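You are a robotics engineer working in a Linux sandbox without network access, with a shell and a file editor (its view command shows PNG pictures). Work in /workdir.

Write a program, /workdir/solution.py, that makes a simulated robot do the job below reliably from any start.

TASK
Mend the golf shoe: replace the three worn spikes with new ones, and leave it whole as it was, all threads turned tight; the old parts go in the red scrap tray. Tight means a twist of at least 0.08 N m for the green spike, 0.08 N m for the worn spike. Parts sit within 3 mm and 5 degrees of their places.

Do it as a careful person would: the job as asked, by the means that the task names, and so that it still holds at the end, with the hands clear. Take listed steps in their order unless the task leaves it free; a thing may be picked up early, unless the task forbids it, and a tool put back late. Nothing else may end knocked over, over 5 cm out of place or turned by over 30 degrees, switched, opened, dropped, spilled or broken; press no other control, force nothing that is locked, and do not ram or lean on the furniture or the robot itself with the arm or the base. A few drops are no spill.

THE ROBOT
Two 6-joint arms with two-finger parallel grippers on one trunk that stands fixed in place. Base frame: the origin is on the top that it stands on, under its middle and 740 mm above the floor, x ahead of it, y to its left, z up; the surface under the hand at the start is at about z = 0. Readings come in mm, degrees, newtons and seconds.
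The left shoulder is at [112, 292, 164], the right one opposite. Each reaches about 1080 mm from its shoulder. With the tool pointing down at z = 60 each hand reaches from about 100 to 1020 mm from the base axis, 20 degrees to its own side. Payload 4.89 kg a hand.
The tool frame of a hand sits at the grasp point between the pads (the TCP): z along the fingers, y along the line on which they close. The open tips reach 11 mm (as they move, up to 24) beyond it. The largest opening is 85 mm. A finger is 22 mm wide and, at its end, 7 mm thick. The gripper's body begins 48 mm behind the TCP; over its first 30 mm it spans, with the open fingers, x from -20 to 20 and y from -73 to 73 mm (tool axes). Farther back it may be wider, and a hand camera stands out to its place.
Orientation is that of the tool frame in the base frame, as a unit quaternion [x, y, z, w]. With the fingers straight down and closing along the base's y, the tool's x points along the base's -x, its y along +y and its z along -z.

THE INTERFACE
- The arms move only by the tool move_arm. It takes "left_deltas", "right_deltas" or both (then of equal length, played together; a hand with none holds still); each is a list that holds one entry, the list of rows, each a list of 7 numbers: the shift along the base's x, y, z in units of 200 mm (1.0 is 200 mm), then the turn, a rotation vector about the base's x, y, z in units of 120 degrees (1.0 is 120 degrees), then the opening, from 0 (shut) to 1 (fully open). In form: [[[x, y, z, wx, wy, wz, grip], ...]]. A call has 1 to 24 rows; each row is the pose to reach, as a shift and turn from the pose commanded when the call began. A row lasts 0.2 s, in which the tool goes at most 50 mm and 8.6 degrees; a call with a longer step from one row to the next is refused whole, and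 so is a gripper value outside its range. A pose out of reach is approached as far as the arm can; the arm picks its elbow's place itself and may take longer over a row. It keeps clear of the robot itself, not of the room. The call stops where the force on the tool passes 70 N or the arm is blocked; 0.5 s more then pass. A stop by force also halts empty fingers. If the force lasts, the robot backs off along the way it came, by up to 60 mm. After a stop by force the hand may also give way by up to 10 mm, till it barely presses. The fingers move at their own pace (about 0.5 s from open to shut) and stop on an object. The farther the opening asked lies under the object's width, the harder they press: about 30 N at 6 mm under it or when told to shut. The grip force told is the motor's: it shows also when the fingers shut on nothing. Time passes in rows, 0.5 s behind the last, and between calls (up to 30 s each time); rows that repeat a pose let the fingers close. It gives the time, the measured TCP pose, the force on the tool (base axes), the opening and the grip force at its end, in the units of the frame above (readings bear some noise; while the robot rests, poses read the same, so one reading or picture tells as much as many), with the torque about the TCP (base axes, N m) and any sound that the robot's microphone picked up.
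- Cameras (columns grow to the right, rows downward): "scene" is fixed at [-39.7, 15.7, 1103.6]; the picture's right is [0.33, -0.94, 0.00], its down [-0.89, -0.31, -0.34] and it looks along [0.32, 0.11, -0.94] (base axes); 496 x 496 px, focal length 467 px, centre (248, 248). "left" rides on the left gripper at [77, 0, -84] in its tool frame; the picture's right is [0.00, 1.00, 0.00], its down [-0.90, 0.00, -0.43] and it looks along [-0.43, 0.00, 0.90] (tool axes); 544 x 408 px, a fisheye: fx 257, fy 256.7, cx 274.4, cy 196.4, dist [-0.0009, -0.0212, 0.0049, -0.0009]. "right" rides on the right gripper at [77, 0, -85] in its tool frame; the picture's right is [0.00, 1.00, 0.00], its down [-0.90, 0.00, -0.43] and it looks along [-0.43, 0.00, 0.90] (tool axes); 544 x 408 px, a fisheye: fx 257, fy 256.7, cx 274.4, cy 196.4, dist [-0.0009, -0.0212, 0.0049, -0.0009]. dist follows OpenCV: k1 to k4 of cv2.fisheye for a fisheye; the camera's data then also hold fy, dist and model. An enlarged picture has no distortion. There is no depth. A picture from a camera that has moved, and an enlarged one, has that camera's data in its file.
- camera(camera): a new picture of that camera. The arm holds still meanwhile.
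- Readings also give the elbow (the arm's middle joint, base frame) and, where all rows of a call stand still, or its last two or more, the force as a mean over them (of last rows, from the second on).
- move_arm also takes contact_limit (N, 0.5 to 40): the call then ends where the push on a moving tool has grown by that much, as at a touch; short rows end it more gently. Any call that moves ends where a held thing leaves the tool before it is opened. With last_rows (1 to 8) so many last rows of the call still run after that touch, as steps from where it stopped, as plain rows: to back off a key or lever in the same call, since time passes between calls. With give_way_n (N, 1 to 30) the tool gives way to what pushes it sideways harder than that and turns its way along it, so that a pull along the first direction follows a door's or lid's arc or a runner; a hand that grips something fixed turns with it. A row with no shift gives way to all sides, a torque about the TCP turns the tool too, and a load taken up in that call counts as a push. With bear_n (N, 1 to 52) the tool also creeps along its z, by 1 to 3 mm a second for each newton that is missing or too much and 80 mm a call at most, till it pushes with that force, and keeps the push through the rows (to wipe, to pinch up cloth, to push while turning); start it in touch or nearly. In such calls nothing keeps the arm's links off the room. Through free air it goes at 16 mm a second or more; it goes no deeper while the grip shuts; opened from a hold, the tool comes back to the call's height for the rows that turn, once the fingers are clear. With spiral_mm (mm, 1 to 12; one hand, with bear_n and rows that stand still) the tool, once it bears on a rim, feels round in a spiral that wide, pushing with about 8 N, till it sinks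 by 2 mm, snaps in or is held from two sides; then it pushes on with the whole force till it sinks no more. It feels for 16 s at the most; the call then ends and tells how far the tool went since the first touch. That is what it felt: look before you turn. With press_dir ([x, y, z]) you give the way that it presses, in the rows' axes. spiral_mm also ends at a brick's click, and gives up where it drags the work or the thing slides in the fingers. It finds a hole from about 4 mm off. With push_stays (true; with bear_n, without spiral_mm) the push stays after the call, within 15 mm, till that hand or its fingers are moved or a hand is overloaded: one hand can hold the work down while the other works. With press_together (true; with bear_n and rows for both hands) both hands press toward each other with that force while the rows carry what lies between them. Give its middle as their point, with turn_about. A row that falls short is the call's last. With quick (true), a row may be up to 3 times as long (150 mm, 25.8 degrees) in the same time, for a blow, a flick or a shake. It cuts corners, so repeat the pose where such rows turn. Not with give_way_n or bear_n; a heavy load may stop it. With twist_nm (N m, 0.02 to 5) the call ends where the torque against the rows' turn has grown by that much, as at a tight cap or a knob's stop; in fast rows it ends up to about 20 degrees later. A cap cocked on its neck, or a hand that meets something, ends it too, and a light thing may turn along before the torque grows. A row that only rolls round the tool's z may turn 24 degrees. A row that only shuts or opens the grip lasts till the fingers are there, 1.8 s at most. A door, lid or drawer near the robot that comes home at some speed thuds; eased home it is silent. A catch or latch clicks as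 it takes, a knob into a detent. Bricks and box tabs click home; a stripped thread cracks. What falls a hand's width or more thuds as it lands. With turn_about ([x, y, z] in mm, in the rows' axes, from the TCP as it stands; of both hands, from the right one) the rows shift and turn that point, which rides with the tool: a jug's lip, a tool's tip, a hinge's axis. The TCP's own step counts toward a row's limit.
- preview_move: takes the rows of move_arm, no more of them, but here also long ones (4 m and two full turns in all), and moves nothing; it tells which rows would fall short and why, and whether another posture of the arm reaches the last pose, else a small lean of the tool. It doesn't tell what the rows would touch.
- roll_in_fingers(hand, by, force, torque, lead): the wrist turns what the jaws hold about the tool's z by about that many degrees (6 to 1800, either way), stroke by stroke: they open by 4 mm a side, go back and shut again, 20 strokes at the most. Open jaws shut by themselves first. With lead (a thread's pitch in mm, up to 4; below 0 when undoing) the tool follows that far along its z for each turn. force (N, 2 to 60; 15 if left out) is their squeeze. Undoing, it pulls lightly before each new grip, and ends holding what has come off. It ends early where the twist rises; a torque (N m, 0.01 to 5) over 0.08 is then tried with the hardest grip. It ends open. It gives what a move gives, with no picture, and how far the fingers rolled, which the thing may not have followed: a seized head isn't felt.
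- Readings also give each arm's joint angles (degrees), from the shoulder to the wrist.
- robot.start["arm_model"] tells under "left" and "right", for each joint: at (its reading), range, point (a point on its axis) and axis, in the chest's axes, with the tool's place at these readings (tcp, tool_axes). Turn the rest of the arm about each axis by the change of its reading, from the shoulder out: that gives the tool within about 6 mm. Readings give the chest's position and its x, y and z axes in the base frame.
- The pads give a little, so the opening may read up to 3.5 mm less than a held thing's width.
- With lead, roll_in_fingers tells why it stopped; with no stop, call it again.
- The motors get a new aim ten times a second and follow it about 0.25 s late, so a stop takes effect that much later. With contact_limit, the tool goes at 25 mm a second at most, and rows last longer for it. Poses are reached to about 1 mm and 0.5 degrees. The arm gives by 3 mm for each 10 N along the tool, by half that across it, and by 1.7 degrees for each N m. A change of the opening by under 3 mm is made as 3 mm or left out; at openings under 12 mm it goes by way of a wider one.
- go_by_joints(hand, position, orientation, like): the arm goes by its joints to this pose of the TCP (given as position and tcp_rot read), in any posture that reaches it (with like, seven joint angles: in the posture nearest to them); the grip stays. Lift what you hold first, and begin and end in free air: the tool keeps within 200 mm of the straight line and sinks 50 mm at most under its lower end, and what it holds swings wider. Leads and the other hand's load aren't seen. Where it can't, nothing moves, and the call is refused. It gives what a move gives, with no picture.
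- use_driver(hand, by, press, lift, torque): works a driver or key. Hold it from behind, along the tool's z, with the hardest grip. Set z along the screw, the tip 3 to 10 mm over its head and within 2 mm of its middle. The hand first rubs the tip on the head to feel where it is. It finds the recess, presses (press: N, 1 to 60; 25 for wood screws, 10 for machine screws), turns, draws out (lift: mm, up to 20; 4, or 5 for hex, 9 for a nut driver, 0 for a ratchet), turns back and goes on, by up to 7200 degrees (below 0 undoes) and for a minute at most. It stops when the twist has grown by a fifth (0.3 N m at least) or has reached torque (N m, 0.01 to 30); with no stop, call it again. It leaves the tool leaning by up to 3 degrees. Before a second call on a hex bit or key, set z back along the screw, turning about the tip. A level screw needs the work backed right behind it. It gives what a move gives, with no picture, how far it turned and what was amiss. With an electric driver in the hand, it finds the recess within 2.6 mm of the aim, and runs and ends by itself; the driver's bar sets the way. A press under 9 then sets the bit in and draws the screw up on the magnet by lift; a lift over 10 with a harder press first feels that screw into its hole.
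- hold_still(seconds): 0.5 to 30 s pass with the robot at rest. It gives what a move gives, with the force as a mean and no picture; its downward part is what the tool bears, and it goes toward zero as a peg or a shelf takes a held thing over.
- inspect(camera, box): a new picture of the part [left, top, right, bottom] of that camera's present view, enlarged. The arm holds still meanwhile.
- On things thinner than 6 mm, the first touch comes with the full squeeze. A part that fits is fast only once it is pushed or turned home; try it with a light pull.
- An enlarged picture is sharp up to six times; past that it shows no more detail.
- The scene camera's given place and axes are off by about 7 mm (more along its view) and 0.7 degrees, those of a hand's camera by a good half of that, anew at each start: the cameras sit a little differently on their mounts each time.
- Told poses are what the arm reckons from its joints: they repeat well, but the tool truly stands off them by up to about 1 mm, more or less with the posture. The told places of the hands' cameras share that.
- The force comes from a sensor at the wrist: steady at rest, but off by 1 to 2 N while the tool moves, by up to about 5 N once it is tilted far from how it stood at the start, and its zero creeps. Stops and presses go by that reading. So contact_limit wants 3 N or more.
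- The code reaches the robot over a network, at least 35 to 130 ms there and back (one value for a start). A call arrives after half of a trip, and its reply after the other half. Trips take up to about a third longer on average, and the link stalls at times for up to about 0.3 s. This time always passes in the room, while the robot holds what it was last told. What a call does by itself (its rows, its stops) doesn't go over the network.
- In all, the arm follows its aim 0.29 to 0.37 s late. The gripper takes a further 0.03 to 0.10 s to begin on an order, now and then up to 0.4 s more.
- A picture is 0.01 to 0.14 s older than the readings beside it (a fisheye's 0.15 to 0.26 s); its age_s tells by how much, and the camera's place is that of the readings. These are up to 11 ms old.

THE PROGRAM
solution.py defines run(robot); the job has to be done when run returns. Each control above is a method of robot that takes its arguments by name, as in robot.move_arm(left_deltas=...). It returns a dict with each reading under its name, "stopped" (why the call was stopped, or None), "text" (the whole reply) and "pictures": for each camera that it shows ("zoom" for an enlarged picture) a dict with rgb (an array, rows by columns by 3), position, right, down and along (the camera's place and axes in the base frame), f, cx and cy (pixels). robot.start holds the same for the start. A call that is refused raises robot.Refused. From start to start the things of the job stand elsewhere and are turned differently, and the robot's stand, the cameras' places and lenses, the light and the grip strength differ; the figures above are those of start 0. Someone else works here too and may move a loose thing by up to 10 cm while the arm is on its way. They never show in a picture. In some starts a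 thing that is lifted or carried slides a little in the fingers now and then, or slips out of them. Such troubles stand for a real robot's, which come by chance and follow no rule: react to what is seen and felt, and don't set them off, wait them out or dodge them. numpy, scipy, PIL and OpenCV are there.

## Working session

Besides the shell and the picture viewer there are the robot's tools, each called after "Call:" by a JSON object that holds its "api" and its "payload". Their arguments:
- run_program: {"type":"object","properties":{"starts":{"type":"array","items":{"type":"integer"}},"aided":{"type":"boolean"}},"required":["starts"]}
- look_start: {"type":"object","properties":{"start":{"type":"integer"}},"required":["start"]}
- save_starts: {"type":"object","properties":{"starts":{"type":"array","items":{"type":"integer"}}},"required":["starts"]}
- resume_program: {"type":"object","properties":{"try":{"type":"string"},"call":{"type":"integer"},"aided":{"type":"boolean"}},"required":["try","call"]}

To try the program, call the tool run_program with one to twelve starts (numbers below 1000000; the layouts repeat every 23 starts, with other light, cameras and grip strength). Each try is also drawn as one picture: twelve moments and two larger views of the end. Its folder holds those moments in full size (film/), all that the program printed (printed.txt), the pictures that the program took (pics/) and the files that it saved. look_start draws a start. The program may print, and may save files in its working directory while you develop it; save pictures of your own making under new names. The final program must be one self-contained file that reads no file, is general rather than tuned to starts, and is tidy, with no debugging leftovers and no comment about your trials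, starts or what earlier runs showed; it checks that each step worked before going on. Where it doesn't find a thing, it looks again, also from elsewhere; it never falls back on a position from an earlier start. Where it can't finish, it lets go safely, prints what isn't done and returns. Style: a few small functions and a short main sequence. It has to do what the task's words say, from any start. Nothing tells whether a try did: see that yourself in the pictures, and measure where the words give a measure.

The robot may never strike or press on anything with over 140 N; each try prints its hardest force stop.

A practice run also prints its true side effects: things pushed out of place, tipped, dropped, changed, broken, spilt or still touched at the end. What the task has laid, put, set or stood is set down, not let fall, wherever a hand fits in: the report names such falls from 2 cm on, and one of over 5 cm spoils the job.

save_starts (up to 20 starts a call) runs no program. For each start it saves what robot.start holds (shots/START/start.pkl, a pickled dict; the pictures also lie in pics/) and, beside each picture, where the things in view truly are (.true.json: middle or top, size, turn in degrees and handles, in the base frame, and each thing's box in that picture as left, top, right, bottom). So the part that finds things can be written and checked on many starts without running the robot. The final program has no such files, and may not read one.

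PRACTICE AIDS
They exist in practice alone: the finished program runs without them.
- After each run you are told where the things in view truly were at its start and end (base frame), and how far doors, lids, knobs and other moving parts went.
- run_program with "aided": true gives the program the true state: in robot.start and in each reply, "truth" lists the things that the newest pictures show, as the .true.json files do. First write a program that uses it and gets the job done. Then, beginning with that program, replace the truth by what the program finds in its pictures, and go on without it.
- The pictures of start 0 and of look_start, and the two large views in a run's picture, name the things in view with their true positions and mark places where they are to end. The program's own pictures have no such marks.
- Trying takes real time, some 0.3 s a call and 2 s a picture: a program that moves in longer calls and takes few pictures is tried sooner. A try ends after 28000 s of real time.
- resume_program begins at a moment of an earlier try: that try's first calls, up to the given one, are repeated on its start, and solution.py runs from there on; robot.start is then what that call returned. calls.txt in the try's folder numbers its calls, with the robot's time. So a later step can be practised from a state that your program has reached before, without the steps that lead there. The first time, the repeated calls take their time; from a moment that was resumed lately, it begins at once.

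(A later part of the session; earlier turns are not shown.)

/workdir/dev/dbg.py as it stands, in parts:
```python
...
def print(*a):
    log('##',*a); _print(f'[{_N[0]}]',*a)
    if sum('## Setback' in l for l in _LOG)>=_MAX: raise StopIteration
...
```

Call:
{"api": "run_program", "payload": {"starts": [230,231,232,233,234,235,236,237,238,239,240,241]}}

```text
start 230: the program ran to its end; ended at 935 s after 410 calls; force stops 0; side effects: none; picture: runs/044_start230/film.png
truly, at the start (base frame, mm): green spike middle [205.0, -56.0, 141.0], turned -90.0 degrees; green spike middle [97.0, 259.0, 8.0], turned -170.0 degrees; green spike middle [238.0, 439.0, 8.0], turned 131.0 degrees; green spike middle [157.0, 66.0, 141.0], turned -90.0 degrees; green spike middle [209.0, 116.0, 141.0], turned -90.0 degrees; green spike middle [224.0, 218.0, 11.0], turned 176.0 degrees; green spike middle [178.0, 166.0, 141.0], turned -90.0 degrees; worn spike middle [165.0, -56.0, 141.0], turned -90.0 degrees; worn spike middle [208.0, 66.0, 141.0], turned -90.0 degrees; worn spike middle [152.0, 116.0, 141.0], turned -90.0 degrees; red scrap tray top [260.0, -220.0, 4.0], turned -90.0 degrees; leaflet middle [456.0, 443.0, 133.0], turned -79.0 degrees
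truly, at the end (base frame, mm): green spike middle [205.0, -56.0, 141.0], turned -90.0 degrees; green spike middle [165.0, -56.0, 141.0], turned 128.0 degrees; green spike middle [208.0, 66.0, 141.0], turned -108.0 degrees; green spike middle [157.0, 66.0, 141.0], turned -90.0 degrees; green spike middle [209.0, 116.0, 141.0], turned -90.0 degrees; green spike middle [152.0, 116.0, 141.0], turned 110.0 degrees; green spike middle [178.0, 166.0, 141.0], turned -90.0 degrees; worn spike middle [260.0, -179.0, 12.0], turned -135.0 degrees; worn spike middle [274.0, -239.0, 12.0], turned -75.0 degrees; worn spike middle [246.0, -219.0, 12.0], turned -45.0 degrees; red scrap tray top [260.0, -220.0, 4.0], turned -90.0 degrees; red scrap tray middle [260.0, -220.0, 13.0], turned -90.0 degrees
The shoe is mended.

start 231: the program ran to its end; ended at 938 s after 405 calls; force stops 0; side effects: none; picture: runs/044_start231/film.png
truly, at the start (base frame, mm): green spike middle [255.0, -106.0, 141.0], turned -90.0 degrees; green spike middle [319.0, 216.0, 8.0], turned 167.0 degrees; green spike middle [206.0, 169.0, 8.0], turned -85.0 degrees; green spike middle [207.0, 16.0, 141.0], turned -90.0 degrees; green spike middle [259.0, 66.0, 141.0], turned -90.0 degrees; green spike middle [300.0, 415.0, 8.0], turned 98.0 degrees; green spike middle [228.0, 116.0, 141.0], turned -90.0 degrees; worn spike middle [215.0, -106.0, 141.0], turned -90.0 degrees; worn spike middle [258.0, 16.0, 141.0], turned -90.0 degrees; worn spike middle [202.0, 66.0, 141.0], turned -90.0 degrees; red scrap tray top [310.0, -270.0, 4.0], turned -90.0 degrees; leaflet middle [551.0, 352.0, 133.0], turned -74.0 degrees
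truly, at the end (base frame, mm): green spike middle [255.0, -106.0, 141.0], turned -90.0 degrees; green spike middle [202.0, 66.0, 141.0], turned -71.0 degrees; green spike middle [215.0, -106.0, 141.0], turned -5.0 degrees; green spike middle [207.0, 16.0, 141.0], turned -90.0 degrees; green spike middle [259.0, 66.0, 141.0], turned -90.0 degrees; green spike middle [258.0, 16.0, 141.0], turned 72.0 degrees; green spike middle [228.0, 116.0, 141.0], turned -90.0 degrees; worn spike middle [309.0, -308.0, 12.0], turned -134.0 degrees; worn spike middle [295.0, -248.0, 12.0], turned -76.0 degrees; worn spike middle [324.0, -267.0, 12.0], turned -75.0 degrees; red scrap tray top [310.0, -270.0, 4.0], turned -90.0 degrees
The shoe is mended.

start 232: the program ran to its end; ended at 924 s after 404 calls; force stops 0; side effects: none; picture: runs/044_start232/film.png
truly, at the start (base frame, mm): green spike middle [255.0, -6.0, 141.0], turned -90.0 degrees; green spike middle [331.0, 487.0, 8.0], turned 103.0 degrees; green spike middle [390.0, 402.0, 8.0], turned -17.0 degrees; green spike middle [207.0, 116.0, 141.0], turned -90.0 degrees; green spike middle [259.0, 166.0, 141.0], turned -90.0 degrees; green spike middle [148.0, 309.0, 8.0], turned -104.0 degrees; green spike middle [228.0, 216.0, 141.0], turned -90.0 degrees; worn spike middle [215.0, -6.0, 141.0], turned -90.0 degrees; worn spike middle [258.0, 116.0, 141.0], turned -90.0 degrees; worn spike middle [202.0, 166.0, 141.0], turned -90.0 degrees; red scrap tray top [310.0, -170.0, 4.0], turned -90.0 degrees; leaflet middle [540.0, 384.0, 133.0], turned -96.0 degrees; red scrap tray middle [310.0, -170.0, 13.0], turned -90.0 degrees; spike holder middle [300.0, 370.0, 9.0], turned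 -90.0 degrees
truly, at the end (base frame, mm): green spike middle [255.0, -6.0, 141.0], turned -90.0 degrees; green spike middle [215.0, -6.0, 141.0], turned 71.0 degrees; green spike middle [258.0, 116.0, 141.0], turned -110.0 degrees; green spike middle [207.0, 116.0, 141.0], turned -90.0 degrees; green spike middle [259.0, 166.0, 141.0], turned -90.0 degrees; green spike middle [202.0, 166.0, 141.0], turned 175.0 degrees; green spike middle [228.0, 216.0, 141.0], turned -90.0 degrees; worn spike middle [310.0, -129.0, 12.0], turned -135.0 degrees; worn spike middle [309.0, -207.0, 12.0], turned -134.0 degrees; worn spike middle [323.0, -167.0, 12.0], turned -45.0 degrees; red scrap tray top [311.0, -170.0, 4.0], turned -90.0 degrees; red scrap tray middle [311.0, -170.0, 13.0], turned -90.0 degrees
The shoe is mended.

start 233: the program ran to its end; ended at 1027 s after 429 calls; force stops 0; side effects: none; picture: runs/044_start233/film.png
truly, at the start (base frame, mm): green spike middle [255.0, -106.0, 141.0], turned -90.0 degrees; green spike middle [199.0, 301.0, 8.0], turned 119.0 degrees; green spike middle [321.0, 167.0, 8.0], turned -171.0 degrees; green spike middle [207.0, 16.0, 141.0], turned -90.0 degrees; green spike middle [259.0, 66.0, 141.0], turned -90.0 degrees; green spike middle [179.0, 223.0, 8.0], turned 108.0 degrees; green spike middle [228.0, 116.0, 141.0], turned -90.0 degrees; worn spike middle [215.0, -106.0, 141.0], turned -90.0 degrees; worn spike middle [258.0, 16.0, 141.0], turned -90.0 degrees; worn spike middle [202.0, 66.0, 141.0], turned -90.0 degrees; red scrap tray top [310.0, -270.0, 4.0], turned -90.0 degrees; leaflet middle [502.0, 400.0, 133.0], turned -104.0 degrees; red scrap tray middle [310.0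, -270.0, 13.0], turned -90.0 degrees
truly, at the end (base frame, mm): green spike middle [255.0, -106.0, 141.0], turned -90.0 degrees; green spike middle [215.0, -106.0, 141.0], turned 3.0 degrees; green spike middle [202.0, 66.0, 141.0], turned 11.0 degrees; green spike middle [207.0, 16.0, 141.0], turned -90.0 degrees; green spike middle [259.0, 66.0, 141.0], turned -90.0 degrees; green spike middle [258.0, 16.0, 141.0], turned -156.0 degrees; green spike middle [228.0, 116.0, 141.0], turned -90.0 degrees; worn spike middle [311.0, -230.0, 12.0], turned -135.0 degrees; worn spike middle [310.0, -310.0, 12.0], turned -135.0 degrees; worn spike middle [312.0, -269.0, 12.0], turned -18.0 degrees; red scrap tray top [310.0, -270.0, 4.0], turned -90.0 degrees
Setback: the spike slipped out of the fingers
The shoe is mended.

start 234: the program ran to its end; ended at 896 s after 406 calls; force stops 0; side effects: none; picture: runs/044_start234/film.png
truly, at the start (base frame, mm): green spike middle [255.0, -6.0, 141.0], turned -90.0 degrees; green spike middle [381.0, 465.0, 8.0], turned -117.0 degrees; green spike middle [352.0, 179.0, 8.0], turned 54.0 degrees; green spike middle [207.0, 116.0, 141.0], turned -90.0 degrees; green spike middle [259.0, 166.0, 141.0], turned -90.0 degrees; green spike middle [251.0, 302.0, 8.0], turned -50.0 degrees; green spike middle [228.0, 216.0, 141.0], turned -90.0 degrees; worn spike middle [215.0, -6.0, 141.0], turned -90.0 degrees; worn spike middle [258.0, 116.0, 141.0], turned -90.0 degrees; worn spike middle [202.0, 166.0, 141.0], turned -90.0 degrees; red scrap tray top [310.0, -170.0, 4.0], turned -90.0 degrees; leaflet middle [558.0, 461.0, 133.0], turned -104.0 degrees
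truly, at the end (base frame, mm): green spike middle [255.0, -6.0, 141.0], turned -90.0 degrees; green spike middle [215.0, -6.0, 141.0], turned -76.0 degrees; green spike middle [258.0, 116.0, 141.0], turned 178.0 degrees; green spike middle [207.0, 116.0, 141.0], turned -90.0 degrees; green spike middle [259.0, 166.0, 141.0], turned -90.0 degrees; green spike middle [202.0, 166.0, 141.0], turned 15.0 degrees; green spike middle [228.0, 216.0, 141.0], turned -90.0 degrees; worn spike middle [311.0, -209.0, 12.0], turned -136.0 degrees; worn spike middle [297.0, -149.0, 12.0], turned -75.0 degrees; worn spike middle [325.0, -169.0, 12.0], turned -45.0 degrees; red scrap tray top [310.0, -170.0, 4.0], turned -90.0 degrees; red scrap tray middle [310.0, -170.0, 13.0], turned -90.0 degrees
The shoe is mended.

start 235: the program ran to its end; ended at 918 s after 436 calls; force stops 0; side effects: none; picture: runs/044_start235/film.png
truly, at the start (base frame, mm): green spike middle [155.0, -106.0, 141.0], turned -90.0 degrees; green spike middle [94.0, 179.0, 8.0], turned -159.0 degrees; green spike middle [232.0, 393.0, 8.0], turned -86.0 degrees; green spike middle [107.0, 16.0, 141.0], turned -90.0 degrees; green spike middle [159.0, 66.0, 141.0], turned -90.0 degrees; green spike middle [278.0, 174.0, 8.0], turned 34.0 degrees; green spike middle [128.0, 116.0, 141.0], turned -90.0 degrees; worn spike middle [115.0, -106.0, 141.0], turned -90.0 degrees; worn spike middle [158.0, 16.0, 141.0], turned -90.0 degrees; worn spike middle [102.0, 66.0, 141.0], turned -90.0 degrees; red scrap tray top [244.0, -8.0, 4.0], turned 91.0 degrees; leaflet middle [437.0, 393.0, 133.0], turned -84.0 degrees; spike holder middle [207.0, 297.0, 9.0], turned -76.0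 degrees
truly, at the end (base frame, mm): green spike middle [155.0, -106.0, 141.0], turned -90.0 degrees; green spike middle [115.0, -106.0, 141.0], turned -163.0 degrees; green spike middle [102.0, 66.0, 141.0], turned -126.0 degrees; green spike middle [107.0, 16.0, 141.0], turned -90.0 degrees; green spike middle [159.0, 66.0, 141.0], turned -90.0 degrees; green spike middle [158.0, 16.0, 141.0], turned 136.0 degrees; green spike middle [128.0, 116.0, 141.0], turned -90.0 degrees; worn spike middle [243.0, 30.0, 12.0], turned -109.0 degrees; worn spike middle [243.0, -50.0, 12.0], turned -165.0 degrees; worn spike middle [257.0, -8.0, 12.0], turned 105.0 degrees; red scrap tray top [244.0, -8.0, 4.0], turned 91.0 degrees; red scrap tray middle [244.0, -8.0, 13.0], turned 91.0 degrees
The shoe is mended.

start 236: the program ran to its end; ended at 1032 s after 460 calls; force stops 0; side effects: none; picture: runs/044_start236/film.png
truly, at the start (base frame, mm): green spike middle [205.0, -56.0, 141.0], turned -90.0 degrees; green spike middle [307.0, 231.0, 12.0], turned 87.0 degrees; green spike middle [122.0, 301.0, 8.0], turned 0.0 degrees; green spike middle [157.0, 66.0, 141.0], turned -90.0 degrees; green spike middle [209.0, 116.0, 141.0], turned -90.0 degrees; green spike middle [292.0, 370.0, 12.0], turned -12.0 degrees; green spike middle [178.0, 166.0, 141.0], turned -90.0 degrees; worn spike middle [165.0, -56.0, 141.0], turned -90.0 degrees; worn spike middle [208.0, 66.0, 141.0], turned -90.0 degrees; worn spike middle [152.0, 116.0, 141.0], turned -90.0 degrees; red scrap tray top [260.0, -220.0, 4.0], turned -90.0 degrees; leaflet middle [492.0, 426.0, 133.0], turned -89.0 degrees
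truly, at the end (base frame, mm): green spike middle [205.0, -56.0, 141.0], turned -90.0 degrees; green spike middle [208.0, 66.0, 141.0], turned -134.0 degrees; green spike middle [152.0, 116.0, 141.0], turned 128.0 degrees; green spike middle [157.0, 66.0, 141.0], turned -90.0 degrees; green spike middle [209.0, 116.0, 141.0], turned -90.0 degrees; green spike middle [165.0, -56.0, 141.0], turned -45.0 degrees; green spike middle [178.0, 166.0, 141.0], turned -90.0 degrees; worn spike middle [260.0, -259.0, 12.0], turned -135.0 degrees; worn spike middle [258.0, -179.0, 12.0], turned -135.0 degrees; worn spike middle [246.0, -219.0, 12.0], turned -45.0 degrees; red scrap tray top [260.0, -220.0, 4.0], turned -90.0 degrees; red scrap tray middle [260.0, -220.0, 13.0], turned -90.0 degrees
The shoe is mended.

start 237: the program ran to its end; ended at 1138 s after 505 calls; force stops 0; side effects: none; picture: runs/044_start237/film.png
truly, at the start (base frame, mm): green spike middle [255.0, -6.0, 141.0], turned -90.0 degrees; green spike middle [231.0, 363.0, 8.0], turned 157.0 degrees; green spike middle [416.0, 331.0, 8.0], turned -24.0 degrees; green spike middle [207.0, 116.0, 141.0], turned -90.0 degrees; green spike middle [259.0, 166.0, 141.0], turned -90.0 degrees; green spike middle [300.0, 290.0, 11.0], turned 136.0 degrees; green spike middle [228.0, 216.0, 141.0], turned -90.0 degrees; worn spike middle [215.0, -6.0, 141.0], turned -90.0 degrees; worn spike middle [258.0, 116.0, 141.0], turned -90.0 degrees; worn spike middle [202.0, 166.0, 141.0], turned -90.0 degrees; red scrap tray top [310.0, -170.0, 4.0], turned -90.0 degrees; leaflet middle [569.0, 429.0, 133.0], turned -92.0 degrees; red scrap tray middle [310.0, -170.0, 13.0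], turned -90.0 degrees
truly, at the end (base frame, mm): green spike middle [255.0, -6.0, 141.0], turned -90.0 degrees; green spike middle [202.0, 166.0, 141.0], turned 168.0 degrees; green spike middle [215.0, -6.0, 141.0], turned 68.0 degrees; green spike middle [207.0, 116.0, 141.0], turned -90.0 degrees; green spike middle [259.0, 166.0, 141.0], turned -90.0 degrees; green spike middle [258.0, 116.0, 141.0], turned 161.0 degrees; green spike middle [228.0, 216.0, 141.0], turned -90.0 degrees; worn spike middle [310.0, -128.0, 12.0], turned -135.0 degrees; worn spike middle [310.0, -210.0, 12.0], turned -135.0 degrees; worn spike middle [323.0, -169.0, 12.0], turned -45.0 degrees; red scrap tray top [310.0, -170.0, 4.0], turned -90.0 degrees; red scrap tray middle [310.0, -170.0, 13.0], turned -90.0 degrees
The shoe is mended.

start 238: the program ran to its end; ended at 1071 s after 482 calls; force stops 0; side effects: none; picture: runs/044_start238/film.png
truly, at the start (base frame, mm): green spike middle [255.0, -6.0, 141.0], turned -90.0 degrees; green spike middle [384.0, 449.0, 8.0], turned -31.0 degrees; green spike middle [362.0, 262.0, 8.0], turned -78.0 degrees; green spike middle [207.0, 116.0, 141.0], turned -90.0 degrees; green spike middle [259.0, 166.0, 141.0], turned -90.0 degrees; green spike middle [125.0, 185.0, 8.0], turned -96.0 degrees; green spike middle [228.0, 216.0, 141.0], turned -90.0 degrees; worn spike middle [215.0, -6.0, 141.0], turned -90.0 degrees; worn spike middle [258.0, 116.0, 141.0], turned -90.0 degrees; worn spike middle [202.0, 166.0, 141.0], turned -90.0 degrees; red scrap tray top [310.0, -170.0, 4.0], turned -90.0 degrees; leaflet middle [564.0, 349.0, 133.0], turned -78.0 degrees
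truly, at the end (base frame, mm): green spike middle [255.0, -6.0, 141.0], turned -90.0 degrees; green spike middle [215.0, -6.0, 141.0], turned -55.0 degrees; green spike middle [258.0, 116.0, 141.0], turned 31.0 degrees; green spike middle [207.0, 116.0, 141.0], turned -90.0 degrees; green spike middle [259.0, 166.0, 141.0], turned -90.0 degrees; green spike middle [202.0, 166.0, 141.0], turned -134.0 degrees; green spike middle [228.0, 216.0, 141.0], turned -90.0 degrees; worn spike middle [309.0, -208.0, 12.0], turned -135.0 degrees; worn spike middle [309.0, -128.0, 12.0], turned -135.0 degrees; worn spike middle [323.0, -168.0, 12.0], turned -44.0 degrees; red scrap tray top [310.0, -170.0, 4.0], turned -90.0 degrees; red scrap tray middle [310.0, -170.0, 13.0], turned -90.0 degrees
Setback: the new spike has moved
The shoe is mended.

start 239: the program ran to its end; ended at 1051 s after 488 calls; force stops 0; side effects: none; picture: runs/044_start239/film.png
truly, at the start (base frame, mm): green spike middle [255.0, -6.0, 141.0], turned -90.0 degrees; green spike middle [140.0, 191.0, 8.0], turned -4.0 degrees; green spike middle [399.0, 361.0, 8.0], turned 159.0 degrees; green spike middle [207.0, 116.0, 141.0], turned -90.0 degrees; green spike middle [259.0, 166.0, 141.0], turned -90.0 degrees; green spike middle [222.0, 314.0, 8.0], turned -132.0 degrees; green spike middle [228.0, 216.0, 141.0], turned -90.0 degrees; worn spike middle [215.0, -6.0, 141.0], turned -90.0 degrees; worn spike middle [258.0, 116.0, 141.0], turned -90.0 degrees; worn spike middle [202.0, 166.0, 141.0], turned -90.0 degrees; red scrap tray top [310.0, -170.0, 4.0], turned -90.0 degrees; leaflet middle [562.0, 389.0, 133.0], turned -95.0 degrees; spike holder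 middle [300.0, 370.0, 9.0], turned -90.0 degrees; red scrap tray middle [310.0, -170.0, 13.0], turned -90.0 degrees
truly, at the end (base frame, mm): green spike middle [255.0, -6.0, 141.0], turned -90.0 degrees; green spike middle [215.0, -6.0, 141.0], turned 93.0 degrees; green spike middle [202.0, 166.0, 141.0], turned 26.0 degrees; green spike middle [207.0, 116.0, 141.0], turned -90.0 degrees; green spike middle [259.0, 166.0, 141.0], turned -90.0 degrees; green spike middle [258.0, 116.0, 141.0], turned 84.0 degrees; green spike middle [228.0, 216.0, 141.0], turned -90.0 degrees; worn spike middle [309.0, -209.0, 12.0], turned -135.0 degrees; worn spike middle [310.0, -130.0, 12.0], turned -134.0 degrees; worn spike middle [323.0, -169.0, 12.0], turned -45.0 degrees; red scrap tray top [310.0, -170.0, 4.0], turned -90.0 degrees; red scrap tray middle [310.0, -170.0, 13.0], turned -90.0 degrees
Setback: the new spike has moved
The shoe is mended.

start 240: the program ran to its end; ended at 892 s after 404 calls; force stops 0; side effects: none; picture: runs/044_start240/film.png
truly, at the start (base frame, mm): green spike middle [205.0, -6.0, 141.0], turned -90.0 degrees; green spike middle [249.0, 160.0, 8.0], turned 120.0 degrees; green spike middle [341.0, 405.0, 8.0], turned 103.0 degrees; green spike middle [157.0, 116.0, 141.0], turned -90.0 degrees; green spike middle [209.0, 166.0, 141.0], turned -90.0 degrees; green spike middle [305.0, -12.0, 8.0], turned -54.0 degrees; green spike middle [178.0, 216.0, 141.0], turned -90.0 degrees; worn spike middle [165.0, -6.0, 141.0], turned -90.0 degrees; worn spike middle [208.0, 116.0, 141.0], turned -90.0 degrees; worn spike middle [152.0, 166.0, 141.0], turned -90.0 degrees; red scrap tray top [260.0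, -170.0, 4.0], turned -90.0 degrees; spike holder middle [250.0, 370.0, 9.0], turned -90.0 degrees; leaflet middle [485.0, 512.0, 133.0], turned -89.0 degrees
truly, at the end (base frame, mm): green spike middle [205.0, -6.0, 141.0], turned -90.0 degrees; green spike middle [208.0, 116.0, 141.0], turned 101.0 degrees; green spike middle [152.0, 166.0, 141.0], turned 43.0 degrees; green spike middle [157.0, 116.0, 141.0], turned -90.0 degrees; green spike middle [209.0, 166.0, 141.0], turned -90.0 degrees; green spike middle [165.0, -6.0, 141.0], turned 57.0 degrees; green spike middle [178.0, 216.0, 141.0], turned -90.0 degrees; worn spike middle [260.0, -209.0, 12.0], turned -135.0 degrees; worn spike middle [246.0, -149.0, 12.0], turned -45.0 degrees; worn spike middle [276.0, -168.0, 12.0], turned -44.0 degrees; red scrap tray top [260.0, -170.0, 4.0], turned -90.0 degrees; red scrap tray middle [260.0, -170.0, 13.0], turned -90.0 degrees
The shoe is mended.

start 241: the program ran to its end; ended at 1047 s after 477 calls; force stops 0; side effects: none; picture: runs/044_start241/film.png
truly, at the start (base frame, mm): green spike middle [255.0, -6.0, 141.0], turned -90.0 degrees; green spike middle [242.0, 364.0, 8.0], turned -41.0 degrees; green spike middle [387.0, 199.0, 8.0], turned -109.0 degrees; green spike middle [207.0, 116.0, 141.0], turned -90.0 degrees; green spike middle [259.0, 166.0, 141.0], turned -90.0 degrees; green spike middle [144.0, 99.0, 8.0], turned 172.0 degrees; green spike middle [228.0, 216.0, 141.0], turned -90.0 degrees; worn spike middle [215.0, -6.0, 141.0], turned -90.0 degrees; worn spike middle [258.0, 116.0, 141.0], turned -90.0 degrees; worn spike middle [202.0, 166.0, 141.0], turned -90.0 degrees; red scrap tray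 top [310.0, -170.0, 4.0], turned -90.0 degrees; leaflet middle [559.0, 396.0, 133.0], turned -85.0 degrees; spike holder middle [300.0, 370.0, 9.0], turned -90.0 degrees
truly, at the end (base frame, mm): green spike middle [255.0, -6.0, 141.0], turned -90.0 degrees; green spike middle [202.0, 166.0, 141.0], turned 54.0 degrees; green spike middle [258.0, 116.0, 141.0], turned 9.0 degrees; green spike middle [207.0, 116.0, 141.0], turned -90.0 degrees; green spike middle [259.0, 166.0, 141.0], turned -90.0 degrees; green spike middle [215.0, -6.0, 141.0], turned -106.0 degrees; green spike middle [228.0, 216.0, 141.0], turned -90.0 degrees; worn spike middle [309.0, -129.0, 12.0], turned -135.0 degrees; worn spike middle [309.0, -209.0, 12.0], turned -135.0 degrees; worn spike middle [323.0, -168.0, 12.0], turned -45.0 degrees; red scrap tray top [310.0, -170.0, 4.0], turned -90.0 degrees; red scrap tray middle [310.0, -170.0, 13.0], turned -90.0 degrees
Setback: the spike slipped out of the fingers
The shoe is mended.
```

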